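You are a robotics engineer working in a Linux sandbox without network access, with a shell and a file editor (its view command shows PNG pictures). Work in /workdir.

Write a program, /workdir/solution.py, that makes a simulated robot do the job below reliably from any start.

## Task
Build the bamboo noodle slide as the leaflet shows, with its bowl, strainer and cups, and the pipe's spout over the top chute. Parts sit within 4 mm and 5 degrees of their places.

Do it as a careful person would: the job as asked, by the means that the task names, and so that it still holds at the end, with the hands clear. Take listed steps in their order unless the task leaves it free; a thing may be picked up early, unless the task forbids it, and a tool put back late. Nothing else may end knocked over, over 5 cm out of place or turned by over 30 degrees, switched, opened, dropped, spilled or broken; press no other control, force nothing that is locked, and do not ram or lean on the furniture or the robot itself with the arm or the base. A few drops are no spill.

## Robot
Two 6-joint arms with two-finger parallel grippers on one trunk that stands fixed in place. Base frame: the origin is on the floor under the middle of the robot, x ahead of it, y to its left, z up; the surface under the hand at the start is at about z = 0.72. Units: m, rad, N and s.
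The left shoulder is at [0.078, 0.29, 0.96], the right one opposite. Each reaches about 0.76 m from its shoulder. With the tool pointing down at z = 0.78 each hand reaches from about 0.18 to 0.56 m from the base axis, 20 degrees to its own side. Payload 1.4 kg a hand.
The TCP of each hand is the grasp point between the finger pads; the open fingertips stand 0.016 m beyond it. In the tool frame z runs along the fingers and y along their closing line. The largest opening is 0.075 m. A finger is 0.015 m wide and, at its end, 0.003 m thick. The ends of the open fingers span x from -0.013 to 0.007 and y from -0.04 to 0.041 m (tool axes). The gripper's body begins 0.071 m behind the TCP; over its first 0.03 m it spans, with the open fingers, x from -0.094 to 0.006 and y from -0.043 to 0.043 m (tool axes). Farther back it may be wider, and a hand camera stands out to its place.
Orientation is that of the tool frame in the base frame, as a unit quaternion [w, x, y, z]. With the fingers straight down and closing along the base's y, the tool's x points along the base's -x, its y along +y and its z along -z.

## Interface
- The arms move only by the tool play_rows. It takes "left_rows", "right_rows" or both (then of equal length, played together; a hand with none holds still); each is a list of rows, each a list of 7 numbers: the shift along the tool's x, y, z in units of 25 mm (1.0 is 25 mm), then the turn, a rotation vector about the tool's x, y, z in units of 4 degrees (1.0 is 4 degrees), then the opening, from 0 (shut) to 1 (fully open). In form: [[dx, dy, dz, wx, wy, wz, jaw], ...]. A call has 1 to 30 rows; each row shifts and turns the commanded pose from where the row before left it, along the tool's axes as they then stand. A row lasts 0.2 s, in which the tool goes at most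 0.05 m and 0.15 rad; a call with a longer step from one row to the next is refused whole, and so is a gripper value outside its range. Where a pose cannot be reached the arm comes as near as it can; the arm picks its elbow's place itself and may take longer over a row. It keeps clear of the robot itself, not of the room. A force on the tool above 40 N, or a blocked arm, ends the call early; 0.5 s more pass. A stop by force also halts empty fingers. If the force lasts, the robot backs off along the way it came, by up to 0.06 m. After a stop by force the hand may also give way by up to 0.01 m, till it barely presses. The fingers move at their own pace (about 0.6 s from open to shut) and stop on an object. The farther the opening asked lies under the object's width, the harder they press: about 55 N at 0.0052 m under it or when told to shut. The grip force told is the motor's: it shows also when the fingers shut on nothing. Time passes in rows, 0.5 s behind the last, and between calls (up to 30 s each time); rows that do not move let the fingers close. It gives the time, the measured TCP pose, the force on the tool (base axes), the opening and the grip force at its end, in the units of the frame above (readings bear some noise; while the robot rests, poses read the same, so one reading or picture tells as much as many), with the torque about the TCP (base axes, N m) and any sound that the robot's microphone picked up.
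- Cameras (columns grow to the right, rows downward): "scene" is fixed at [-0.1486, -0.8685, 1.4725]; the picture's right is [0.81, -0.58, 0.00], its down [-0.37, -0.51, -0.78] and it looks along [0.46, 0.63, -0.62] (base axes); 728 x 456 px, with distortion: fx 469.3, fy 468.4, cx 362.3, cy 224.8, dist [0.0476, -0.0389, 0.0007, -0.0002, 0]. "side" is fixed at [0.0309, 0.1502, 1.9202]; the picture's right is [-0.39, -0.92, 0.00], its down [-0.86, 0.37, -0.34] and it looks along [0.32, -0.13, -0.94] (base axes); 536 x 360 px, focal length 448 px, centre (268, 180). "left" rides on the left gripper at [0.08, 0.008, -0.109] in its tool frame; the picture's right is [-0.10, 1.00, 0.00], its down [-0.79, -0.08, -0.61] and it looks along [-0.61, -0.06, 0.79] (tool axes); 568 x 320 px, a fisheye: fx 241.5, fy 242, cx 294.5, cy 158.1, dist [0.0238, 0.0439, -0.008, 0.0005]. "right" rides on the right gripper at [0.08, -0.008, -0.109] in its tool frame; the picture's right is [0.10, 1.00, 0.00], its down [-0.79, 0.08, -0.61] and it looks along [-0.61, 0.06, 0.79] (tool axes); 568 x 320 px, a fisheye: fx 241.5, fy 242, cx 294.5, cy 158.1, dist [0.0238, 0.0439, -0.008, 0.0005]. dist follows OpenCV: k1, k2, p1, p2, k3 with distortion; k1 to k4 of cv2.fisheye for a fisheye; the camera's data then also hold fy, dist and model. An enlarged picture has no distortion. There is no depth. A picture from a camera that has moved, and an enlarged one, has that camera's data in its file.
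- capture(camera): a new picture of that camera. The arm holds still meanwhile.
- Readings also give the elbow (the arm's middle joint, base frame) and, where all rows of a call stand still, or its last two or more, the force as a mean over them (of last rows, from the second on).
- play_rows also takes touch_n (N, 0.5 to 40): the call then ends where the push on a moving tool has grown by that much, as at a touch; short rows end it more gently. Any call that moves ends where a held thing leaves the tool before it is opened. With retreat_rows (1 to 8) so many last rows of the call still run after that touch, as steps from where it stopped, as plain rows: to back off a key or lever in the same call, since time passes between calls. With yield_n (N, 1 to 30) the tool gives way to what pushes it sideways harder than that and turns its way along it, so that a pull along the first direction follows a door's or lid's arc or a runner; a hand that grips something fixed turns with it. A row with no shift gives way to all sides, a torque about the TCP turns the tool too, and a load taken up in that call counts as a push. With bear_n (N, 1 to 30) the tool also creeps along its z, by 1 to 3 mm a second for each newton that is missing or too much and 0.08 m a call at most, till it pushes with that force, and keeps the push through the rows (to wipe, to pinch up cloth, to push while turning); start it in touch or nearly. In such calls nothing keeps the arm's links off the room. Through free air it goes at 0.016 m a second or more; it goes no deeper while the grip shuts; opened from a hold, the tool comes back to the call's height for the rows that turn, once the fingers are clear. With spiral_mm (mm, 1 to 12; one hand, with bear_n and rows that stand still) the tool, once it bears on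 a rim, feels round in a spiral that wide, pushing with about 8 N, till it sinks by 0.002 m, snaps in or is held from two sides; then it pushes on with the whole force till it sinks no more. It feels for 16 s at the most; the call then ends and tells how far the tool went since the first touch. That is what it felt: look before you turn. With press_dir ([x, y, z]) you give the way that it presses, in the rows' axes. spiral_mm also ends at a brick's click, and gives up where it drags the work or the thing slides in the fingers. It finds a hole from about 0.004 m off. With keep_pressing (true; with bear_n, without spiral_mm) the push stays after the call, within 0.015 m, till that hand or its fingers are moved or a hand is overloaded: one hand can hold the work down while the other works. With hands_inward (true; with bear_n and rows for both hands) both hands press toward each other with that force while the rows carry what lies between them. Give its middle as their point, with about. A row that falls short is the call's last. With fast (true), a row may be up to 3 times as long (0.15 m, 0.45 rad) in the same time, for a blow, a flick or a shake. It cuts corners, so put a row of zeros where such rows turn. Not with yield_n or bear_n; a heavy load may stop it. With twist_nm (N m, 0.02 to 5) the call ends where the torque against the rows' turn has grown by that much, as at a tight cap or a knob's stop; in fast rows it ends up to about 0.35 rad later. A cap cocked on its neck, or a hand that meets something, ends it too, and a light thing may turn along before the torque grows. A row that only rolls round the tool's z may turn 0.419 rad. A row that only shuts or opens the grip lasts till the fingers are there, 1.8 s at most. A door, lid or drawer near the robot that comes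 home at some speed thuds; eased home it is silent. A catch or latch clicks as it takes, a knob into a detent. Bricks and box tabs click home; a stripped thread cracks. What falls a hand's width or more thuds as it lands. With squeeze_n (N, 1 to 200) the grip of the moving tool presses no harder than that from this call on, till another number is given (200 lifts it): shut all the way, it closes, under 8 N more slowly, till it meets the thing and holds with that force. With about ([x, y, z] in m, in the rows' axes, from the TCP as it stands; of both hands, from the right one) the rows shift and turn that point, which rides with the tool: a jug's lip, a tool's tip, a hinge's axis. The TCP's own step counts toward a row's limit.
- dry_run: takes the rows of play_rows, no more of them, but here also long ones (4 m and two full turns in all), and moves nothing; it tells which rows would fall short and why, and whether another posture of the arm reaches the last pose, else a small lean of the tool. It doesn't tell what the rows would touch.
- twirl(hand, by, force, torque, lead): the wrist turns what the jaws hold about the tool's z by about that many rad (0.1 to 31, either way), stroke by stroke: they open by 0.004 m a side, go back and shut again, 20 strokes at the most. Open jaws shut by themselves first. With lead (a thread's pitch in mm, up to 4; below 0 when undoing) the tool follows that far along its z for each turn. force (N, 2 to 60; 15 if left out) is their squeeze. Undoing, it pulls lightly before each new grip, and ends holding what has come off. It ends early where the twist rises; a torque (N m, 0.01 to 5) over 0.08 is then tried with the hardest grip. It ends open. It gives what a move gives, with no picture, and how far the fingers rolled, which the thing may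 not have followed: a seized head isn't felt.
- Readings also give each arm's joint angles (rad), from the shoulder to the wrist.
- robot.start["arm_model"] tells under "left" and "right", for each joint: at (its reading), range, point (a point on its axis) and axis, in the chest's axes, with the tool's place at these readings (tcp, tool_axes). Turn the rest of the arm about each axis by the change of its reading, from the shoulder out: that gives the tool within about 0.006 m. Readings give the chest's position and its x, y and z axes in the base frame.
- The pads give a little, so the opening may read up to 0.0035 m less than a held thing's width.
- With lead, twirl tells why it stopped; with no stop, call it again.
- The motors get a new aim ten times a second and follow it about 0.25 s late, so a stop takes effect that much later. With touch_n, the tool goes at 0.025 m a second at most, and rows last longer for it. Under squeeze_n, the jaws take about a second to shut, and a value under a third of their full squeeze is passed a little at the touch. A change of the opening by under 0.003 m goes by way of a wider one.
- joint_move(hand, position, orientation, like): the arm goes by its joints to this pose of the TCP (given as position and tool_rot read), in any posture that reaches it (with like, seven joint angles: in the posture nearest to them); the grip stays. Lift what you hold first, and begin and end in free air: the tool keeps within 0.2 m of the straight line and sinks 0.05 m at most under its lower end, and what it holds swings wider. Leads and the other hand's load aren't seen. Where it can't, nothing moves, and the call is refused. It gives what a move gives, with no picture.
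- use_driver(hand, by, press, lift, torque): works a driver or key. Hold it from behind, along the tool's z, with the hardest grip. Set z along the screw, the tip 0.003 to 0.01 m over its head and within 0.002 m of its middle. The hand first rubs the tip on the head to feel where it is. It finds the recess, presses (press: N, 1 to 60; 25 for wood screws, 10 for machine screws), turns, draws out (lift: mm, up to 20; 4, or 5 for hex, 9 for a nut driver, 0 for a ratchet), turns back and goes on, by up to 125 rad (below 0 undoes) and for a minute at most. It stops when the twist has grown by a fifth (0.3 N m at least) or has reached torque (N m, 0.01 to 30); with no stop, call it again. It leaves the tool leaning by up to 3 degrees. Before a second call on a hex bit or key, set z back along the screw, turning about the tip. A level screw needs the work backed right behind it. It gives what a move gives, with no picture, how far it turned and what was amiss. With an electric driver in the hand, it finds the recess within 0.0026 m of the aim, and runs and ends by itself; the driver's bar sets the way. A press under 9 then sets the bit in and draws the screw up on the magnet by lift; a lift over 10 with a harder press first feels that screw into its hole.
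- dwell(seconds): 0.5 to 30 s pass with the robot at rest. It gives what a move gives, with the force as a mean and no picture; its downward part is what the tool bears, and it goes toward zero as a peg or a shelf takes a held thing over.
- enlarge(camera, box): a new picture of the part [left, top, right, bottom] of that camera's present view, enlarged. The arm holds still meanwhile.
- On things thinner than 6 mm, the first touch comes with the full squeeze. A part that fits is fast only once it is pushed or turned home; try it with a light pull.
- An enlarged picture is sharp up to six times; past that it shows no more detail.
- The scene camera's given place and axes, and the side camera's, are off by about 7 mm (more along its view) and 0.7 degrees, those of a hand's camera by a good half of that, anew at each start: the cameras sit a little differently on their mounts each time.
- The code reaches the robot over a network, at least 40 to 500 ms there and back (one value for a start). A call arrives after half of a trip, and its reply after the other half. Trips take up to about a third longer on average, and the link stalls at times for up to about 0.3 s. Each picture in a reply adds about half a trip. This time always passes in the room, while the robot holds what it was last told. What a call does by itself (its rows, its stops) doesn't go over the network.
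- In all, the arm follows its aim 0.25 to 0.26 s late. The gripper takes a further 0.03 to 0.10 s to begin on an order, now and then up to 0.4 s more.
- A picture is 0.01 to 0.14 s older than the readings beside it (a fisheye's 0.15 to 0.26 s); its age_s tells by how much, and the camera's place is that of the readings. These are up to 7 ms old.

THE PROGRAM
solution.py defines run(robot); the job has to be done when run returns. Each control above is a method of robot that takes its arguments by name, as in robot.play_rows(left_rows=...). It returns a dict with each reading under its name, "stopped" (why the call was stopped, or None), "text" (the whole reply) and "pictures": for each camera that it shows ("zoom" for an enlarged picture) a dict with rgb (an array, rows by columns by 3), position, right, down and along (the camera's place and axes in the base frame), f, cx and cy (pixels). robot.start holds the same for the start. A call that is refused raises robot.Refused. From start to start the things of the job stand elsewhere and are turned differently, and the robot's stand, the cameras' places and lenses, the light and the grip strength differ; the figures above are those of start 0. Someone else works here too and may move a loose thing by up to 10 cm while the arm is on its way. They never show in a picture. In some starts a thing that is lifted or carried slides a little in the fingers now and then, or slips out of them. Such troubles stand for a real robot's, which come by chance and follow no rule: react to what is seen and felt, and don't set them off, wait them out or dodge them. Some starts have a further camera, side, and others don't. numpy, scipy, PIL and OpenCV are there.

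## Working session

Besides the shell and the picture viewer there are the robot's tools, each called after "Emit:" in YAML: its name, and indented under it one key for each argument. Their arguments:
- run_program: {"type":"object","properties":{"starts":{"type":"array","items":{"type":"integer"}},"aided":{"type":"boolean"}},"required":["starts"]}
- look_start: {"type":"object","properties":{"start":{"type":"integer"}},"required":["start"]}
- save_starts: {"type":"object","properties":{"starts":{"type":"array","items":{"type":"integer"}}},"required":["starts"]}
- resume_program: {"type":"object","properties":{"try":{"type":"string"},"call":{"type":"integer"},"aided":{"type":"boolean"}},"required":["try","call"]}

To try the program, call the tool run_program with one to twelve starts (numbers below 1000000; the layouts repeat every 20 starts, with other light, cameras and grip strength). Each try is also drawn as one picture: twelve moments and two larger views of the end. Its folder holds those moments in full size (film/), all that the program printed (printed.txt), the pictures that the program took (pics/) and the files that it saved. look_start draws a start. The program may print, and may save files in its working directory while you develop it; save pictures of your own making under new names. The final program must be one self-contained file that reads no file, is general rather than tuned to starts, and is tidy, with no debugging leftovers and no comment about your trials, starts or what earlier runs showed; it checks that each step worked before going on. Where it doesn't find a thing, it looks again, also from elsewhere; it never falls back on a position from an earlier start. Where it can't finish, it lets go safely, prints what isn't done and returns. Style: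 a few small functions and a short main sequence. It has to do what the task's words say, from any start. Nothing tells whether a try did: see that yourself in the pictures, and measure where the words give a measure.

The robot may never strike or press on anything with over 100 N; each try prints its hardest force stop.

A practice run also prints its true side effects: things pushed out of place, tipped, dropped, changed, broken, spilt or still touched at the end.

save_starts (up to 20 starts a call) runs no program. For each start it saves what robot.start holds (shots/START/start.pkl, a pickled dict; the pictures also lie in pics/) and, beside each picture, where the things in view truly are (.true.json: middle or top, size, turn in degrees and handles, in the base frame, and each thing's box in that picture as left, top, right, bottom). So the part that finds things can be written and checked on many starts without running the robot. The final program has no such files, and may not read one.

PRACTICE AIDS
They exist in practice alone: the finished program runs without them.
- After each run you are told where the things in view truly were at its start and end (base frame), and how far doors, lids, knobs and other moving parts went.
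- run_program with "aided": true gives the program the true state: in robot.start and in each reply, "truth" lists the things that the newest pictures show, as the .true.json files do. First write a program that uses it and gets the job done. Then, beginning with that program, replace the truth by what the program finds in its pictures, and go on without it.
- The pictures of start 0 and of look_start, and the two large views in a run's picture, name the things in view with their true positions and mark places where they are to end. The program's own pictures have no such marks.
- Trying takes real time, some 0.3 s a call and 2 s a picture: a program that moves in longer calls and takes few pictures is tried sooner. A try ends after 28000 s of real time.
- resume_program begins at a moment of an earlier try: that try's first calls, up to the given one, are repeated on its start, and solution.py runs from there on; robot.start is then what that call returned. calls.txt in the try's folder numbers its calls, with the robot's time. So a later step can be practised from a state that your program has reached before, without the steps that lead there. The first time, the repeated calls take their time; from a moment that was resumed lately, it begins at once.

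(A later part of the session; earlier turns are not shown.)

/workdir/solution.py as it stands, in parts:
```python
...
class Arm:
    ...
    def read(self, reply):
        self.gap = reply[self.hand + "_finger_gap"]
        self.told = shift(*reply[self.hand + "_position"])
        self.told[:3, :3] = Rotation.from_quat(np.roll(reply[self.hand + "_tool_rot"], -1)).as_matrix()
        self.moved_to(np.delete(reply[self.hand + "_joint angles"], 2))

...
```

View /workdir/runs/022_start615/film.png

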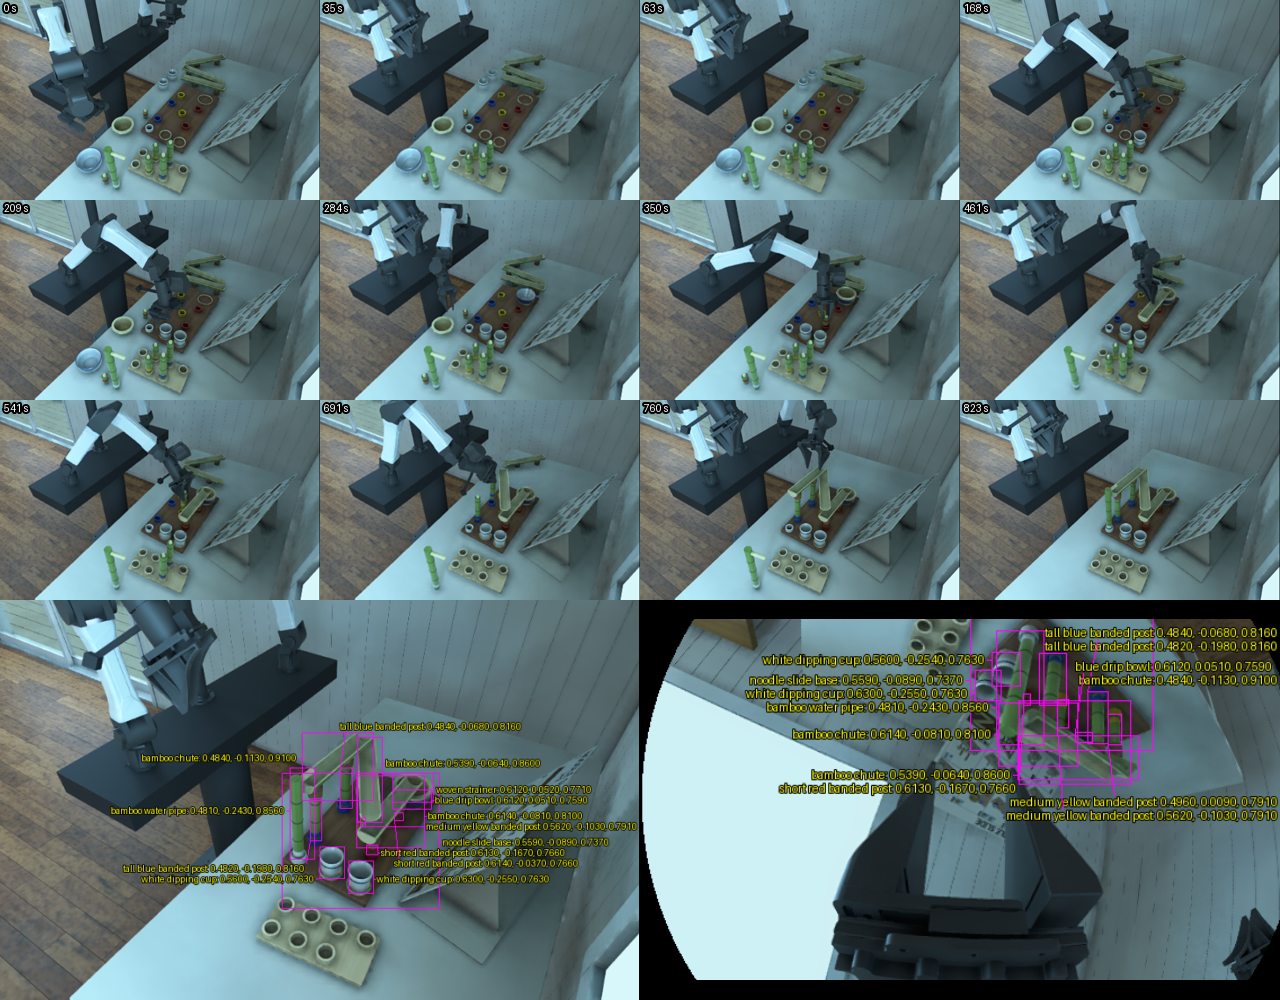

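View /workdir/runs/022_start600/film.png

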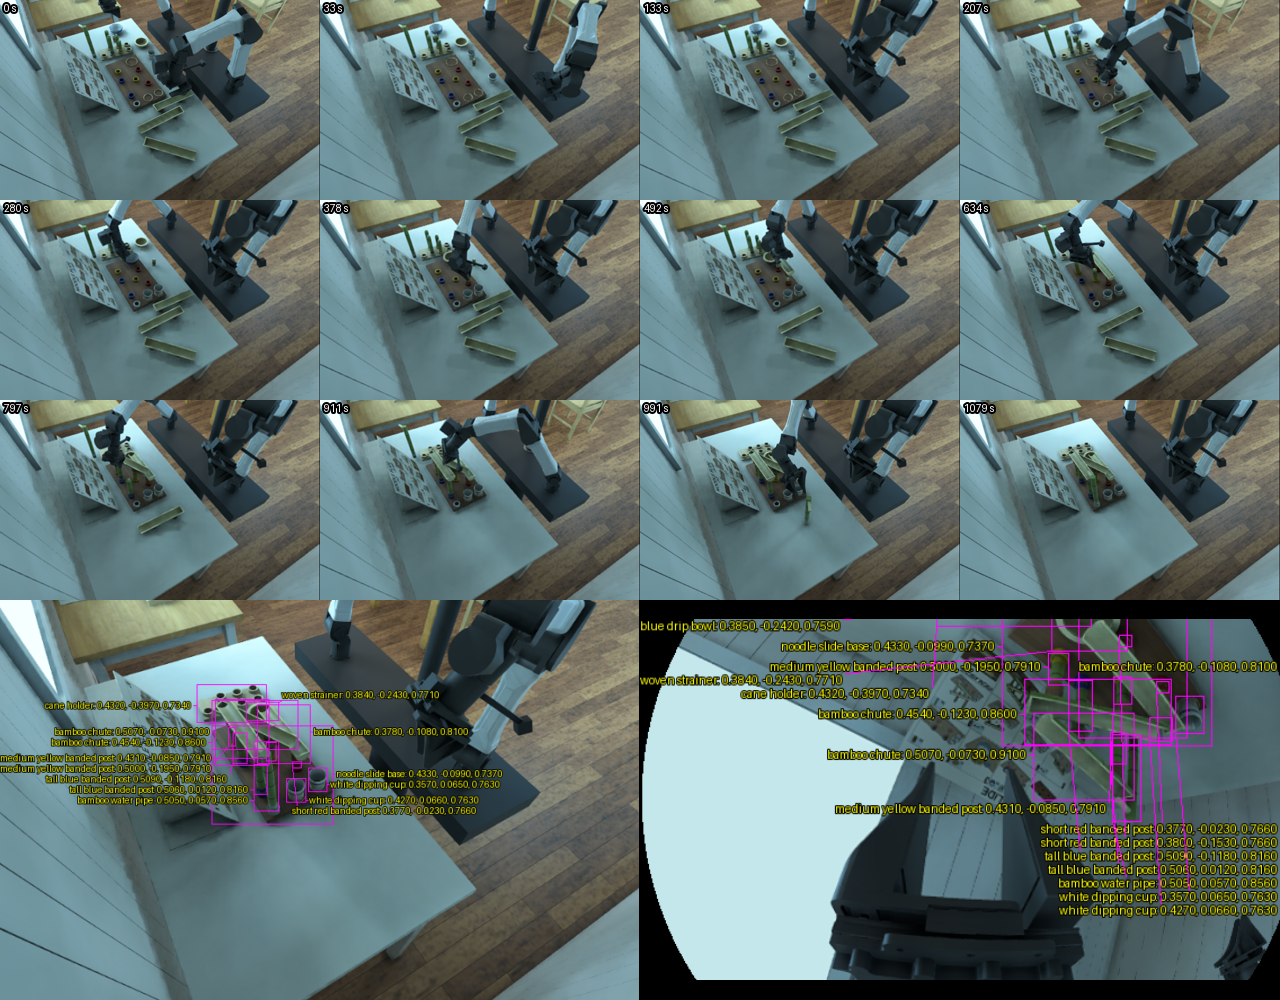

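Emit:
run_program:
  starts: [701,705,707,709,710,712,716,718,721,725,727,734]
  aided: false

```text
start 701: the program ran to its end; ended at 978 s after 550 calls; force stops 0; side effects: none; picture: runs/023_start701/film.png
truly, at the start (base frame, m): noodle slide base middle [0.505, -0.087, 0.737], turned -93.0 degrees; short red banded post middle [0.513, -0.462, 0.748], turned -29.0 degrees; short red banded post middle [0.641, -0.422, 0.762], turned -160.0 degrees; bamboo chute middle [0.515, 0.169, 0.748], turned -178.0 degrees; medium yellow banded post middle [0.511, -0.341, 0.787], turned -91.0 degrees; medium yellow banded post middle [0.51, -0.399, 0.787], turned -91.0 degrees; bamboo chute middle [0.431, 0.249, 0.748], turned 0.0 degrees; tall blue banded post middle [0.568, -0.342, 0.812], turned -91.0 degrees; tall blue banded post middle [0.568, -0.4, 0.812], turned -91.0 degrees; bamboo chute middle [0.58, 0.367, 0.748], turned -15.0 degrees; bamboo water pipe middle [0.649, -0.343, 0.852], turned -1.0 degrees; blue drip bowl middle [0.369, -0.618, 0.741], turned 35.0 degrees; woven strainer middle [0.34, -0.377, 0.737], turned -90.0 degrees; white dipping cup middle [0.314, -0.236, 0.745], turned 55.0 degrees; white dipping cup middle [0.326, 0.003, 0.745], turned -123.0 degrees; cane holder middle [0.539, -0.37, 0.734], turned -91.0 degrees
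truly, at the end (base frame, m): noodle slide base middle [0.505, -0.087, 0.737], turned -93.0 degrees; short red banded post middle [0.454, -0.007, 0.766], turned 15.0 degrees; short red banded post middle [0.447, -0.137, 0.766], turned 129.0 degrees; bamboo chute middle [0.524, -0.113, 0.86], turned 118.0 degrees; medium yellow banded post middle [0.503, -0.072, 0.791], turned -103.0 degrees; medium yellow banded post middle [0.564, -0.188, 0.791], turned -84.0 degrees; bamboo chute middle [0.581, -0.066, 0.91], turned -93.0 degrees; tall blue banded post middle [0.579, -0.111, 0.816], turned -108.0 degrees; tall blue banded post middle [0.585, 0.019, 0.816], turned 156.0 degrees; bamboo chute middle [0.449, -0.092, 0.81], turned -93.0 degrees; bamboo water pipe middle [0.588, 0.063, 0.856], turned -93.0 degrees; blue drip bowl middle [0.445, -0.225, 0.759], turned 48.0 degrees; woven strainer middle [0.447, -0.226, 0.771], turned -167.0 degrees; white dipping cup middle [0.51, 0.079, 0.763], turned 69.0 degrees; white dipping cup middle [0.44, 0.082, 0.763], turned 146.0 degrees
Setback: the right arm does not reach there
The slide is built.

start 705: the program ran to its end; ended at 901 s after 537 calls; force stops 0; side effects: none; picture: runs/023_start705/film.png
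truly, at the start (base frame, m): noodle slide base middle [0.495, 0.035, 0.737], turned -84.0 degrees; short red banded post middle [0.394, -0.443, 0.748], turned 174.0 degrees; short red banded post middle [0.518, -0.395, 0.748], turned 121.0 degrees; bamboo chute middle [0.279, 0.179, 0.748], turned 102.0 degrees; medium yellow banded post middle [0.451, -0.234, 0.787], turned -86.0 degrees; medium yellow banded post middle [0.455, -0.292, 0.787], turned -86.0 degrees; bamboo chute middle [0.57, 0.341, 0.748], turned -24.0 degrees; tall blue banded post middle [0.509, -0.23, 0.812], turned -86.0 degrees; tall blue banded post middle [0.513, -0.287, 0.812], turned -86.0 degrees; bamboo chute middle [0.386, 0.521, 0.748], turned 15.0 degrees; bamboo water pipe middle [0.572, -0.245, 0.852], turned 56.0 degrees; blue drip bowl middle [0.288, -0.442, 0.741], turned 141.0 degrees; woven strainer middle [0.279, -0.25, 0.737], turned -89.0 degrees; white dipping cup middle [0.293, -0.02, 0.745], turned 25.0 degrees; white dipping cup middle [0.266, -0.099, 0.745], turned 93.0 degrees; cane holder middle [0.482, -0.261, 0.734], turned -86.0 degrees
truly, at the end (base frame, m): noodle slide base middle [0.495, 0.035, 0.737], turned -84.0 degrees; short red banded post middle [0.446, -0.023, 0.766], turned 80.0 degrees; short red banded post middle [0.432, 0.106, 0.766], turned 142.0 degrees; bamboo chute middle [0.518, 0.013, 0.86], turned 127.0 degrees; medium yellow banded post middle [0.57, -0.055, 0.791], turned -116.0 degrees; medium yellow banded post middle [0.491, 0.049, 0.791], turned -48.0 degrees; bamboo chute middle [0.567, 0.068, 0.91], turned -83.0 degrees; tall blue banded post middle [0.557, 0.153, 0.816], turned -108.0 degrees; tall blue banded post middle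 [0.572, 0.024, 0.816], turned -78.0 degrees; bamboo chute middle [0.441, 0.022, 0.81], turned -84.0 degrees; bamboo water pipe middle [0.552, 0.197, 0.856], turned -85.0 degrees; blue drip bowl middle [0.458, -0.112, 0.759], turned -52.0 degrees; woven strainer middle [0.459, -0.111, 0.771], turned -51.0 degrees; white dipping cup middle [0.473, 0.199, 0.763], turned 170.0 degrees; white dipping cup middle [0.404, 0.193, 0.763], turned 90.0 degrees
The slide is built.

start 707: the program ran to its end; ended at 991 s after 570 calls; force stops 0; side effects: none; picture: runs/023_start707/film.png
truly, at the start (base frame, m): noodle slide base middle [0.566, -0.107, 0.737], turned -89.0 degrees; short red banded post middle [0.361, -0.238, 0.748], turned 108.0 degrees; short red banded post middle [0.296, -0.159, 0.748], turned 88.0 degrees; bamboo chute middle [0.505, 0.158, 0.748], turned 178.0 degrees; medium yellow banded post middle [0.511, -0.358, 0.787], turned -90.0 degrees; medium yellow banded post middle [0.511, -0.416, 0.787], turned -90.0 degrees; bamboo chute middle [0.549, 0.235, 0.748], turned -5.0 degrees; tall blue banded post middle [0.569, -0.358, 0.812], turned -90.0 degrees; tall blue banded post middle [0.569, -0.416, 0.812], turned -90.0 degrees; bamboo chute middle [0.452, 0.391, 0.748], turned 37.0 degrees; bamboo water pipe middle [0.55, -0.48, 0.838], turned -71.0 degrees; blue drip bowl middle [0.435, -0.541, 0.741], turned 10.0 degrees; woven strainer middle [0.346, -0.383, 0.737], turned 129.0 degrees; white dipping cup middle [0.323, 0.184, 0.745], turned -66.0 degrees; white dipping cup middle [0.331, -0.016, 0.745], turned -85.0 degrees; cane holder middle [0.54, -0.387, 0.734], turned -90.0 degrees
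truly, at the end (base frame, m): noodle slide base middle [0.566, -0.107, 0.737], turned -89.0 degrees; short red banded post middle [0.51, -0.031, 0.766], turned -45.0 degrees; short red banded post middle [0.511, -0.161, 0.766], turned -29.0 degrees; bamboo chute middle [0.587, -0.132, 0.86], turned 122.0 degrees; medium yellow banded post middle [0.632, -0.204, 0.791], turned -31.0 degrees; medium yellow banded post middle [0.564, -0.093, 0.791], turned -62.0 degrees; bamboo chute middle [0.511, -0.116, 0.81], turned -89.0 degrees; tall blue banded post middle [0.64, 0.003, 0.816], turned -65.0 degrees; tall blue banded post middle [0.641, -0.127, 0.816], turned -118.0 degrees; bamboo chute middle [0.64, -0.082, 0.91], turned -90.0 degrees; bamboo water pipe middle [0.639, 0.048, 0.856], turned -91.0 degrees; blue drip bowl middle [0.514, -0.25, 0.759], turned 20.0 degrees; woven strainer middle [0.515, -0.248, 0.771], turned -128.0 degrees; white dipping cup middle [0.492, 0.058, 0.763], turned -178.0 degrees; white dipping cup middle [0.562, 0.058, 0.763], turned -151.0 degrees
Setback: the cup is not where it was
The slide is built.

start 709: the program ran to its end; ended at 1168 s after 558 calls; force stops 0; side effects: none; picture: runs/023_start709/film.png
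truly, at the start (base frame, m): noodle slide base middle [0.547, 0.034, 0.737], turned -93.0 degrees; short red banded post middle [0.546, -0.411, 0.748], turned 138.0 degrees; short red banded post middle [0.47, -0.457, 0.748], turned 133.0 degrees; bamboo chute middle [0.447, 0.316, 0.748], turned 12.0 degrees; medium yellow banded post middle [0.52, -0.254, 0.787], turned -96.0 degrees; medium yellow banded post middle [0.514, -0.311, 0.787], turned -96.0 degrees; bamboo chute middle [0.647, 0.513, 0.748], turned 10.0 degrees; tall blue banded post middle [0.578, -0.26, 0.812], turned -96.0 degrees; tall blue banded post middle [0.572, -0.318, 0.812], turned -96.0 degrees; bamboo chute middle [0.473, 0.419, 0.748], turned -175.0 degrees; bamboo water pipe middle [0.655, -0.274, 0.838], turned -167.0 degrees; blue drip bowl middle [0.356, -0.441, 0.741], turned -49.0 degrees; woven strainer middle [0.305, -0.251, 0.737], turned -97.0 degrees; white dipping cup middle [0.308, 0.089, 0.745], turned 9.0 degrees; white dipping cup middle [0.351, -0.121, 0.745], turned -44.0 degrees; cane holder middle [0.546, -0.286, 0.734], turned -96.0 degrees
truly, at the end (base frame, m): noodle slide base middle [0.547, 0.034, 0.737], turned -93.0 degrees; short red banded post middle [0.489, -0.016, 0.766], turned 28.0 degrees; short red banded post middle [0.497, 0.114, 0.766], turned 105.0 degrees; bamboo chute middle [0.492, 0.03, 0.81], turned -93.0 degrees; medium yellow banded post middle [0.606, -0.067, 0.791], turned -4.0 degrees; medium yellow banded post middle [0.546, 0.048, 0.791], turned -36.0 degrees; bamboo chute middle [0.623, 0.054, 0.91], turned -94.0 degrees; tall blue banded post middle [0.621, 0.009, 0.816], turned -22.0 degrees; tall blue banded post middle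 [0.629, 0.139, 0.816], turned -32.0 degrees; bamboo chute middle [0.567, 0.008, 0.86], turned 117.0 degrees; bamboo water pipe middle [0.631, 0.184, 0.856], turned -94.0 degrees; blue drip bowl middle [0.486, -0.105, 0.759], turned -94.0 degrees; woven strainer middle [0.486, -0.103, 0.771], turned -63.0 degrees; white dipping cup middle [0.483, 0.204, 0.763], turned -55.0 degrees; white dipping cup middle [0.553, 0.2, 0.763], turned -23.0 degrees
The slide is built.

start 710: the program ran to its end; ended at 894 s after 536 calls; force stops 0; side effects: none; picture: runs/023_start710/film.png
truly, at the start (base frame, m): noodle slide base middle [0.518, -0.059, 0.737], turned -91.0 degrees; short red banded post middle [0.325, -0.203, 0.748], turned -170.0 degrees; short red banded post middle [0.295, -0.516, 0.748], turned 21.0 degrees; bamboo chute middle [0.432, 0.208, 0.748], turned 179.0 degrees; medium yellow banded post middle [0.513, -0.301, 0.787], turned -90.0 degrees; medium yellow banded post middle [0.512, -0.359, 0.787], turned -90.0 degrees; bamboo chute middle [0.488, 0.282, 0.748], turned -2.0 degrees; tall blue banded post middle [0.571, -0.301, 0.812], turned -90.0 degrees; tall blue banded post middle [0.57, -0.359, 0.812], turned -90.0 degrees; bamboo chute middle [0.462, 0.441, 0.748], turned 127.0 degrees; bamboo water pipe middle [0.317, -0.256, 0.838], turned -152.0 degrees; blue drip bowl middle [0.482, -0.48, 0.741], turned -22.0 degrees; woven strainer middle [0.336, -0.122, 0.737], turned -93.0 degrees; white dipping cup middle [0.333, 0.1, 0.745], turned 19.0 degrees; white dipping cup middle [0.323, -0.006, 0.745], turned -102.0 degrees; cane holder middle [0.541, -0.33, 0.734], turned -90.0 degrees
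truly, at the end (base frame, m): noodle slide base middle [0.518, -0.059, 0.737], turned -91.0 degrees; short red banded post middle [0.462, -0.111, 0.766], turned -155.0 degrees; short red banded post middle [0.464, 0.019, 0.766], turned 53.0 degrees; bamboo chute middle [0.538, -0.084, 0.86], turned 120.0 degrees; medium yellow banded post middle [0.516, -0.044, 0.791], turned -150.0 degrees; medium yellow banded post middle [0.581, -0.157, 0.791], turned -75.0 degrees; bamboo chute middle [0.462, -0.066, 0.81], turned -91.0 degrees; tall blue banded post middle [0.595, 0.05, 0.816], turned -57.0 degrees; tall blue banded post middle [0.593, -0.08, 0.816], turned -20.0 degrees; bamboo chute middle [0.593, -0.035, 0.91], turned -91.0 degrees; bamboo water pipe middle [0.596, 0.094, 0.856], turned -91.0 degrees; blue drip bowl middle [0.463, -0.2, 0.759], turned -104.0 degrees; woven strainer middle [0.463, -0.2, 0.771], turned -100.0 degrees; white dipping cup middle [0.517, 0.108, 0.763], turned -58.0 degrees; white dipping cup middle [0.447, 0.109, 0.763], turned -84.0 degrees
The slide is built.

start 712: the program ran to its end; ended at 958 s after 599 calls; force stops 0; side effects: none; picture: runs/023_start712/film.png
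truly, at the start (base frame, m): noodle slide base middle [0.536, -0.057, 0.737], turned -85.0 degrees; short red banded post middle [0.309, -0.529, 0.748], turned 146.0 degrees; short red banded post middle [0.307, -0.131, 0.748], turned 74.0 degrees; bamboo chute middle [0.48, 0.198, 0.748], turned -179.0 degrees; medium yellow banded post middle [0.511, -0.308, 0.787], turned -90.0 degrees; medium yellow banded post middle [0.511, -0.366, 0.787], turned -90.0 degrees; bamboo chute middle [0.505, 0.279, 0.748], turned -174.0 degrees; tall blue banded post middle [0.569, -0.308, 0.812], turned -90.0 degrees; tall blue banded post middle [0.569, -0.366, 0.812], turned -90.0 degrees; bamboo chute middle [0.565, 0.398, 0.748], turned 2.0 degrees; bamboo water pipe middle [0.609, -0.438, 0.838], turned 63.0 degrees; blue drip bowl middle [0.461, -0.523, 0.741], turned -71.0 degrees; woven strainer middle [0.326, -0.356, 0.737], turned -94.0 degrees; white dipping cup middle [0.314, 0.073, 0.745], turned 67.0 degrees; white dipping cup middle [0.307, -0.049, 0.745], turned 156.0 degrees; cane holder middle [0.54, -0.337, 0.734], turned -90.0 degrees
truly, at the end (base frame, m): noodle slide base middle [0.536, -0.057, 0.737], turned -85.0 degrees; short red banded post middle [0.486, -0.114, 0.766], turned -61.0 degrees; short red banded post middle [0.476, 0.016, 0.766], turned -123.0 degrees; bamboo chute middle [0.609, -0.026, 0.91], turned -85.0 degrees; medium yellow banded post middle [0.609, -0.149, 0.791], turned -13.0 degrees; medium yellow banded post middle [0.533, -0.043, 0.791], turned -151.0 degrees; bamboo chute middle [0.559, -0.08, 0.86], turned 126.0 degrees; tall blue banded post middle [0.603, 0.059, 0.816], turned -43.0 degrees; tall blue banded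 post middle [0.613, -0.071, 0.816], turned 14.0 degrees; bamboo chute middle [0.482, -0.069, 0.81], turned -86.0 degrees; bamboo water pipe middle [0.599, 0.102, 0.856], turned -86.0 degrees; blue drip bowl middle [0.495, -0.204, 0.759], turned -50.0 degrees; woven strainer middle [0.496, -0.203, 0.771], turned 1.0 degrees; white dipping cup middle [0.45, 0.103, 0.763], turned 23.0 degrees; white dipping cup middle [0.52, 0.108, 0.763], turned -75.0 degrees
The slide is built.

start 716: the program ran to its end; ended at 1262 s after 597 calls; force stops 0; side effects: none; picture: runs/023_start716/film.png
truly, at the start (base frame, m): noodle slide base middle [0.54, 0.04, 0.737], turned -91.0 degrees; short red banded post middle [0.301, -0.35, 0.748], turned -140.0 degrees; short red banded post middle [0.397, -0.337, 0.748], turned -25.0 degrees; bamboo chute middle [0.411, 0.296, 0.748], turned -173.0 degrees; medium yellow banded post middle [0.518, -0.212, 0.787], turned -90.0 degrees; medium yellow banded post middle [0.518, -0.27, 0.787], turned -90.0 degrees; bamboo chute middle [0.524, 0.394, 0.748], turned -1.0 degrees; tall blue banded post middle [0.576, -0.211, 0.812], turned -90.0 degrees; tall blue banded post middle [0.576, -0.269, 0.812], turned -90.0 degrees; bamboo chute middle [0.488, 0.512, 0.748], turned -20.0 degrees; bamboo water pipe middle [0.669, -0.284, 0.838], turned 89.0 degrees; blue drip bowl middle [0.567, -0.381, 0.741], turned 77.0 degrees; woven strainer middle [0.343, -0.167, 0.737], turned -81.0 degrees; white dipping cup middle [0.344, 0.052, 0.745], turned -94.0 degrees; white dipping cup middle [0.362, -0.05, 0.745], turned -38.0 degrees; cane holder middle [0.547, -0.241, 0.734], turned -90.0 degrees
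truly, at the end (base frame, m): noodle slide base middle [0.54, 0.04, 0.737], turned -91.0 degrees; short red banded post middle [0.486, 0.118, 0.766], turned 101.0 degrees; short red banded post middle [0.484, -0.012, 0.766], turned -143.0 degrees; bamboo chute middle [0.56, 0.015, 0.86], turned 120.0 degrees; medium yellow banded post middle [0.602, -0.059, 0.791], turned 1.0 degrees; medium yellow banded post middle [0.537, 0.054, 0.791], turned -43.0 degrees; bamboo chute middle [0.615, 0.063, 0.91], turned -91.0 degrees; tall blue banded post middle [0.614, 0.018, 0.816], turned -25.0 degrees; tall blue banded post middle [0.617, 0.148, 0.816], turned -34.0 degrees; bamboo chute middle [0.485, 0.033, 0.81], turned -91.0 degrees; bamboo water pipe middle [0.617, 0.193, 0.856], turned -92.0 degrees; blue drip bowl middle [0.484, -0.101, 0.759], turned 70.0 degrees; woven strainer middle [0.485, -0.1, 0.771], turned -64.0 degrees; white dipping cup middle [0.47, 0.208, 0.763], turned 26.0 degrees; white dipping cup middle [0.539, 0.206, 0.763], turned -2.0 degrees
The slide is built.

start 718: the program ran to its end; ended at 1114 s after 606 calls; force stops 0; side effects: none; picture: runs/023_start718/film.png
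truly, at the start (base frame, m): noodle slide base middle [0.59, -0.089, 0.737], turned -88.0 degrees; short red banded post middle [0.347, -0.538, 0.748], turned 24.0 degrees; short red banded post middle [0.326, -0.465, 0.748], turned 59.0 degrees; bamboo chute middle [0.545, 0.158, 0.748], turned -180.0 degrees; medium yellow banded post middle [0.466, -0.35, 0.787], turned -97.0 degrees; medium yellow banded post middle [0.459, -0.408, 0.787], turned -97.0 degrees; bamboo chute middle [0.53, 0.27, 0.748], turned -6.0 degrees; tall blue banded post middle [0.524, -0.358, 0.812], turned -97.0 degrees; tall blue banded post middle [0.517, -0.415, 0.812], turned -97.0 degrees; bamboo chute middle [0.468, 0.375, 0.748], turned 1.0 degrees; bamboo water pipe middle [0.729, -0.378, 0.838], turned 89.0 degrees; blue drip bowl middle [0.5, -0.594, 0.741], turned 98.0 degrees; woven strainer middle [0.384, -0.228, 0.737], turned -114.0 degrees; white dipping cup middle [0.366, 0.046, 0.745], turned -154.0 degrees; white dipping cup middle [0.409, -0.091, 0.745], turned 77.0 degrees; cane holder middle [0.492, -0.383, 0.734], turned -97.0 degrees
truly, at the end (base frame, m): noodle slide base middle [0.59, -0.089, 0.737], turned -88.0 degrees; short red banded post middle [0.532, -0.014, 0.766], turned -31.0 degrees; short red banded post middle [0.537, -0.144, 0.766], turned -100.0 degrees; bamboo chute middle [0.611, -0.112, 0.86], turned 123.0 degrees; medium yellow banded post middle [0.587, -0.074, 0.791], turned -42.0 degrees; medium yellow banded post middle [0.658, -0.183, 0.791], turned -105.0 degrees; bamboo chute middle [0.535, -0.099, 0.81], turned -88.0 degrees; tall blue banded post middle [0.665, -0.106, 0.816], turned -14.0 degrees; tall blue banded post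 middle [0.66, 0.024, 0.816], turned 173.0 degrees; bamboo chute middle [0.663, -0.061, 0.91], turned -88.0 degrees; bamboo water pipe middle [0.658, 0.069, 0.856], turned -88.0 degrees; blue drip bowl middle [0.543, -0.233, 0.759], turned 108.0 degrees; woven strainer middle [0.543, -0.233, 0.771], turned 97.0 degrees; white dipping cup middle [0.509, 0.073, 0.763], turned -43.0 degrees; white dipping cup middle [0.58, 0.076, 0.763], turned 60.0 degrees
The slide is built.

start 721: the program ran to its end; ended at 989 s after 581 calls; force stops 0; side effects: none; picture: runs/023_start721/film.png
truly, at the start (base frame, m): noodle slide base middle [0.505, -0.087, 0.737], turned -93.0 degrees; short red banded post middle [0.513, -0.462, 0.748], turned -29.0 degrees; short red banded post middle [0.641, -0.422, 0.762], turned -160.0 degrees; bamboo chute middle [0.515, 0.169, 0.748], turned -178.0 degrees; medium yellow banded post middle [0.511, -0.341, 0.787], turned -91.0 degrees; medium yellow banded post middle [0.51, -0.399, 0.787], turned -91.0 degrees; bamboo chute middle [0.431, 0.249, 0.748], turned 0.0 degrees; tall blue banded post middle [0.568, -0.342, 0.812], turned -91.0 degrees; tall blue banded post middle [0.568, -0.4, 0.812], turned -91.0 degrees; bamboo chute middle [0.58, 0.367, 0.748], turned -15.0 degrees; bamboo water pipe middle [0.649, -0.343, 0.852], turned -1.0 degrees; blue drip bowl middle [0.369, -0.618, 0.741], turned 35.0 degrees; woven strainer middle [0.34, -0.377, 0.737], turned -90.0 degrees; white dipping cup middle [0.314, -0.236, 0.745], turned 55.0 degrees; white dipping cup middle [0.326, 0.003, 0.745], turned -123.0 degrees; cane holder middle [0.539, -0.37, 0.734], turned -91.0 degrees
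truly, at the end (base frame, m): noodle slide base middle [0.505, -0.087, 0.737], turned -93.0 degrees; short red banded post middle [0.454, -0.007, 0.766], turned 27.0 degrees; short red banded post middle [0.447, -0.137, 0.766], turned 137.0 degrees; bamboo chute middle [0.524, -0.112, 0.86], turned 118.0 degrees; medium yellow banded post middle [0.503, -0.072, 0.791], turned -108.0 degrees; medium yellow banded post middle [0.564, -0.187, 0.791], turned 13.0 degrees; bamboo chute middle [0.581, -0.066, 0.91], turned -93.0 degrees; tall blue banded post middle [0.579, -0.111, 0.816], turned -82.0 degrees; tall blue banded post middle [0.586, 0.019, 0.816], turned 12.0 degrees; bamboo chute middle [0.45, -0.092, 0.81], turned -93.0 degrees; bamboo water pipe middle [0.587, 0.063, 0.856], turned -93.0 degrees; blue drip bowl middle [0.446, -0.226, 0.759], turned 13.0 degrees; woven strainer middle [0.446, -0.224, 0.771], turned -63.0 degrees; white dipping cup middle [0.509, 0.078, 0.763], turned 80.0 degrees; white dipping cup middle [0.44, 0.082, 0.763], turned -144.0 degrees
Setback: the red is not where it was
The slide is built.

start 725: the program ran to its end; ended at 893 s after 528 calls; force stops 0; side effects: none; picture: runs/023_start725/film.png
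truly, at the start (base frame, m): noodle slide base middle [0.495, 0.035, 0.737], turned -84.0 degrees; short red banded post middle [0.394, -0.443, 0.748], turned 174.0 degrees; short red banded post middle [0.518, -0.395, 0.748], turned 121.0 degrees; bamboo chute middle [0.279, 0.179, 0.748], turned 102.0 degrees; medium yellow banded post middle [0.451, -0.234, 0.787], turned -86.0 degrees; medium yellow banded post middle [0.455, -0.292, 0.787], turned -86.0 degrees; bamboo chute middle [0.57, 0.341, 0.748], turned -24.0 degrees; tall blue banded post middle [0.509, -0.23, 0.812], turned -86.0 degrees; tall blue banded post middle [0.513, -0.287, 0.812], turned -86.0 degrees; bamboo chute middle [0.386, 0.521, 0.748], turned 15.0 degrees; bamboo water pipe middle [0.572, -0.245, 0.852], turned 56.0 degrees; blue drip bowl middle [0.288, -0.442, 0.741], turned 141.0 degrees; woven strainer middle [0.279, -0.25, 0.737], turned -89.0 degrees; white dipping cup middle [0.293, -0.02, 0.745], turned 25.0 degrees; white dipping cup middle [0.266, -0.099, 0.745], turned 93.0 degrees; cane holder middle [0.482, -0.261, 0.734], turned -86.0 degrees
truly, at the end (base frame, m): noodle slide base middle [0.495, 0.035, 0.737], turned -84.0 degrees; short red banded post middle [0.432, 0.106, 0.766], turned -163.0 degrees; short red banded post middle [0.446, -0.023, 0.766], turned -173.0 degrees; bamboo chute middle [0.518, 0.013, 0.86], turned 127.0 degrees; medium yellow banded post middle [0.57, -0.054, 0.791], turned -120.0 degrees; medium yellow banded post middle [0.491, 0.049, 0.791], turned -139.0 degrees; bamboo chute middle [0.441, 0.022, 0.81], turned -84.0 degrees; tall blue banded post middle [0.558, 0.153, 0.816], turned -117.0 degrees; tall blue banded post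 middle [0.572, 0.023, 0.816], turned -78.0 degrees; bamboo chute middle [0.567, 0.069, 0.91], turned -84.0 degrees; bamboo water pipe middle [0.552, 0.197, 0.856], turned -84.0 degrees; blue drip bowl middle [0.458, -0.111, 0.759], turned -32.0 degrees; woven strainer middle [0.46, -0.112, 0.771], turned -136.0 degrees; white dipping cup middle [0.404, 0.192, 0.763], turned 59.0 degrees; white dipping cup middle [0.473, 0.2, 0.763], turned 131.0 degrees
The slide is built.

start 727: the program ran to its end; ended at 929 s after 532 calls; force stops 0; side effects: none; picture: runs/023_start727/film.png
truly, at the start (base frame, m): noodle slide base middle [0.566, -0.107, 0.737], turned -89.0 degrees; short red banded post middle [0.361, -0.238, 0.748], turned 108.0 degrees; short red banded post middle [0.296, -0.159, 0.748], turned 88.0 degrees; bamboo chute middle [0.505, 0.158, 0.748], turned 178.0 degrees; medium yellow banded post middle [0.511, -0.358, 0.787], turned -90.0 degrees; medium yellow banded post middle [0.511, -0.416, 0.787], turned -90.0 degrees; bamboo chute middle [0.549, 0.235, 0.748], turned -5.0 degrees; tall blue banded post middle [0.569, -0.358, 0.812], turned -90.0 degrees; tall blue banded post middle [0.569, -0.416, 0.812], turned -90.0 degrees; bamboo chute middle [0.452, 0.391, 0.748], turned 37.0 degrees; bamboo water pipe middle [0.55, -0.48, 0.838], turned -71.0 degrees; blue drip bowl middle [0.435, -0.541, 0.741], turned 10.0 degrees; woven strainer middle [0.346, -0.383, 0.737], turned 129.0 degrees; white dipping cup middle [0.323, 0.184, 0.745], turned -66.0 degrees; white dipping cup middle [0.331, -0.016, 0.745], turned -85.0 degrees; cane holder middle [0.54, -0.387, 0.734], turned -90.0 degrees
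truly, at the end (base frame, m): noodle slide base middle [0.566, -0.107, 0.737], turned -89.0 degrees; short red banded post middle [0.511, -0.161, 0.766], turned -178.0 degrees; short red banded post middle [0.51, -0.031, 0.766], turned -79.0 degrees; bamboo chute middle [0.586, -0.132, 0.86], turned 122.0 degrees; medium yellow banded post middle [0.631, -0.204, 0.791], turned -10.0 degrees; medium yellow banded post middle [0.563, -0.093, 0.791], turned -55.0 degrees; bamboo chute middle [0.511, -0.116, 0.81], turned -89.0 degrees; tall blue banded post middle [0.64, 0.004, 0.816], turned -87.0 degrees; tall blue banded post middle [0.641, -0.127, 0.816], turned 28.0 degrees; bamboo chute middle [0.641, -0.081, 0.91], turned -89.0 degrees; bamboo water pipe middle [0.639, 0.048, 0.856], turned -90.0 degrees; blue drip bowl middle [0.514, -0.25, 0.759], turned 0.0 degrees; woven strainer middle [0.515, -0.25, 0.771], turned -175.0 degrees; white dipping cup middle [0.56, 0.059, 0.763], turned -121.0 degrees; white dipping cup middle [0.491, 0.057, 0.763], turned -4.0 degrees
Setback: the chute sits badly in the hand
The slide is built.

start 734: the program ran to its end; ended at 1076 s after 513 calls; force stops 0; side effects: none; picture: runs/023_start734/film.png
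truly, at the start (base frame, m): noodle slide base middle [0.527, -0.09, 0.737], turned -90.0 degrees; short red banded post middle [0.45, -0.329, 0.732], turned 4.0 degrees; short red banded post middle [0.479, -0.547, 0.748], turned -86.0 degrees; bamboo chute middle [0.494, 0.151, 0.748], turned -180.0 degrees; medium yellow banded post middle [0.504, -0.379, 0.787], turned -89.0 degrees; medium yellow banded post middle [0.505, -0.437, 0.787], turned -89.0 degrees; bamboo chute middle [0.51, 0.239, 0.748], turned 2.0 degrees; tall blue banded post middle [0.562, -0.378, 0.812], turned -89.0 degrees; tall blue banded post middle [0.563, -0.436, 0.812], turned -89.0 degrees; bamboo chute middle [0.576, 0.393, 0.748], turned 132.0 degrees; bamboo water pipe middle [0.687, -0.395, 0.838], turned -79.0 degrees; blue drip bowl middle [0.398, -0.585, 0.741], turned 91.0 degrees; woven strainer middle [0.335, -0.369, 0.737], turned -85.0 degrees; white dipping cup middle [0.34, -0.095, 0.745], turned -73.0 degrees; white dipping cup middle [0.357, -0.179, 0.745], turned 12.0 degrees; cane holder middle [0.533, -0.408, 0.734], turned -89.0 degrees
truly, at the end (base frame, m): noodle slide base middle [0.527, -0.09, 0.737], turned -90.0 degrees; short red banded post middle [0.471, -0.143, 0.766], turned -64.0 degrees; short red banded post middle [0.472, -0.013, 0.766], turned -24.0 degrees; bamboo chute middle [0.602, -0.066, 0.91], turned -90.0 degrees; medium yellow banded post middle [0.524, -0.076, 0.791], turned -147.0 degrees; medium yellow banded post middle [0.59, -0.188, 0.791], turned -72.0 degrees; bamboo chute middle [0.471, -0.098, 0.81], turned -90.0 degrees; tall blue banded post middle [0.602, 0.019, 0.816], turned -71.0 degrees; tall blue banded post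 middle [0.602, -0.111, 0.816], turned -12.0 degrees; bamboo chute middle [0.547, -0.115, 0.86], turned 121.0 degrees; bamboo water pipe middle [0.603, 0.064, 0.856], turned -91.0 degrees; blue drip bowl middle [0.473, -0.232, 0.759], turned 155.0 degrees; woven strainer middle [0.474, -0.23, 0.771], turned -153.0 degrees; white dipping cup middle [0.454, 0.076, 0.763], turned -129.0 degrees; white dipping cup middle [0.524, 0.076, 0.763], turned 26.0 degrees
The slide is built.
```

```bash
cd /workdir; python - <<'EOF'
import re
s=open('dev/check22.py').read()
D='''D = {
701: ((.505,-.087,-93), [(.454,-.007),(.447,-.137)], [(.503,-.072),(.564,-.188)], [(.579,-.111),(.585,.019)], [(.449,-.092,.81,-93),(.524,-.113,.86,118),(.581,-.066,.91,-93)], (.588,.063,.856,-93), (.445,-.225),(.447,-.226),[(.51,.079),(.44,.082)]),
705: ((.495,.035,-84), [(.446,-.023),(.432,.106)], [(.57,-.055),(.491,.049)], [(.557,.153),(.572,.024)], [(.441,.022,.81,-84),(.518,.013,.86,127),(.567,.068,.91,-83)], (.552,.197,.856,-85), (.458,-.112),(.459,-.111),[(.473,.199),(.404,.193)]),
707: ((.566,-.107,-89), [(.51,-.031),(.511,-.161)], [(.632,-.204),(.564,-.093)], [(.64,.003),(.641,-.127)], [(.511,-.116,.81,-89),(.587,-.132,.86,122),(.64,-.082,.91,-90)], (.639,.048,.856,-91), (.514,-.25),(.515,-.248),[(.492,.058),(.562,.058)]),
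709: ((.547,.034,-93), [(.489,-.016),(.497,.114)], [(.606,-.067),(.546,.048)], [(.621,.009),(.629,.139)], [(.492,.03,.81,-93),(.567,.008,.86,117),(.623,.054,.91,-94)], (.631,.184,.856,-94), (.486,-.105),(.486,-.103),[(.483,.204),(.553,.2)]),
710: ((.518,-.059,-91), [(.462,-.111),(.464,.019)], [(.516,-.044),(.581,-.157)], [(.595,.05),(.593,-.08)], [(.462,-.066,.81,-91),(.538,-.084,.86,120),(.593,-.035,.91,-91)], (.596,.094,.856,-91), (.463,-.2),(.463,-.2),[(.517,.108),(.447,.109)]),
712: ((.536,-.057,-85), [(.486,-.114),(.476,.016)], [(.609,-.149),(.533,-.043)], [(.603,.059),(.613,-.071)], [(.482,-.069,.81,-86),(.559,-.08,.86,126),(.609,-.026,.91,-85)], (.599,.102,.856,-86), (.495,-.204),(.496,-.203),[(.45,.103),(.52,.108)]),
716: ((.54,.04,-91), [(.486,.118),(.484,-.012)], [(.602,-.059),(.537,.054)], [(.614,.018),(.617,.148)], [(.485,.033,.81,-91),(.56,.015,.86,120),(.615,.063,.91,-91)], (.617,.193,.856,-92), (.484,-.101),(.485,-.1),[(.47,.208),(.539,.206)]),
718: ((.59,-.089,-88), [(.532,-.014),(.537,-.144)], [(.587,-.074),(.658,-.183)], [(.665,-.106),(.66,.024)], [(.535,-.099,.81,-88),(.611,-.112,.86,123),(.663,-.061,.91,-88)], (.658,.069,.856,-88), (.543,-.233),(.543,-.233),[(.509,.073),(.58,.076)]),
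721: ((.505,-.087,-93), [(.454,-.007),(.447,-.137)], [(.503,-.072),(.564,-.187)], [(.579,-.111),(.586,.019)], [(.45,-.092,.81,-93),(.524,-.112,.86,118),(.581,-.066,.91,-93)], (.587,.063,.856,-93), (.446,-.226),(.446,-.224),[(.509,.078),(.44,.082)]),
725: ((.495,.035,-84), [(.432,.106),(.446,-.023)], [(.57,-.054),(.491,.049)], [(.558,.153),(.572,.023)], [(.441,.022,.81,-84),(.518,.013,.86,127),(.567,.069,.91,-84)], (.552,.197,.856,-84), (.458,-.111),(.46,-.112),[(.404,.192),(.473,.2)]),
727: ((.566,-.107,-89), [(.511,-.161),(.51,-.031)], [(.631,-.204),(.563,-.093)], [(.64,.004),(.641,-.127)], [(.511,-.116,.81,-89),(.586,-.132,.86,122),(.641,-.081,.91,-89)], (.639,.048,.856,-90), (.514,-.25),(.515,-.25),[(.56,.059),(.491,.057)]),
734: ((.527,-.09,-90), [(.471,-.143),(.472,-.013)], [(.524,-.076),(.59,-.188)], [(.602,.019),(.602,-.111)], [(.471,-.098,.81,-90),(.547,-.115,.86,121),(.602,-.066,.91,-90)], (.603,.064,.856,-91), (.473,-.232),(.474,-.23),[(.454,.076),(.524,.076)]),
}
'''
s=s[:s.index('D = {')]+D+s[s.index('S = {'):]
open('dev/check23.py','w').write(s)
EOF
python dev/check23.py; cmp solution.py runs/023_start701/solution.py && echo "solution unchanged"; grep -c "open(\|truth\|pickle" solution.py; cat runs/02[23]_*/printed.txt | sort | uniq -c
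```

```text
701 posts 1.7 chutes 1.8 pipe 1.0 bowl 2.2 strainer 0.7 cups 1.9 | worst 2.2 mm, 0.1 deg
705 posts 2.5 chutes 1.8 pipe 2.7 bowl 1.2 strainer 1.0 cups 2.7 | worst 2.7 mm, 1.0 deg
707 posts 2.0 chutes 1.3 pipe 0.3 bowl 3.5 strainer 3.4 cups 1.6 | worst 3.5 mm, 2.0 deg
709 posts 1.5 chutes 2.0 pipe 0.9 bowl 2.7 strainer 3.6 cups 1.6 | worst 3.6 mm, 1.0 deg
710 posts 1.5 chutes 2.0 pipe 1.0 bowl 1.6 strainer 1.6 cups 2.7 | worst 2.7 mm, 0.1 deg
712 posts 1.8 chutes 1.7 pipe 1.0 bowl 2.7 strainer 1.6 cups 1.9 | worst 2.7 mm, 1.0 deg
716 posts 1.6 chutes 1.1 pipe 1.7 bowl 2.6 strainer 2.1 cups 2.0 | worst 2.6 mm, 1.0 deg
718 posts 2.3 chutes 2.2 pipe 3.1 bowl 1.0 strainer 1.0 cups 3.2 | worst 3.2 mm, 0.1 deg
721 posts 1.7 chutes 1.5 pipe 1.8 bowl 0.8 strainer 2.6 cups 2.5 | worst 2.6 mm, 0.1 deg
725 posts 1.8 chutes 2.3 pipe 2.7 bowl 1.5 strainer 0.8 cups 2.9 | worst 2.9 mm, 0.1 deg
727 posts 2.0 chutes 1.9 pipe 0.3 bowl 3.5 strainer 2.5 cups 1.5 | worst 3.5 mm, 1.0 deg
734 posts 2.1 chutes 2.1 pipe 0.7 bowl 3.0 strainer 3.1 cups 1.3 | worst 3.1 mm, 1.0 deg
solution unchanged
0
      1 Setback: the chute is not where it was
      2 Setback: the chute sits badly in the hand
      1 Setback: the cup is not where it was
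      1 Setback: the left arm was stopped: stopped in row 9 (left hand): the held thing left the tool; the commanded pose is now the measured one
      1 Setback: the red is not where it was
      1 Setback: the right arm does not reach there
      1 Setback: the strainer is not where it was
     24 The slide is built.
```

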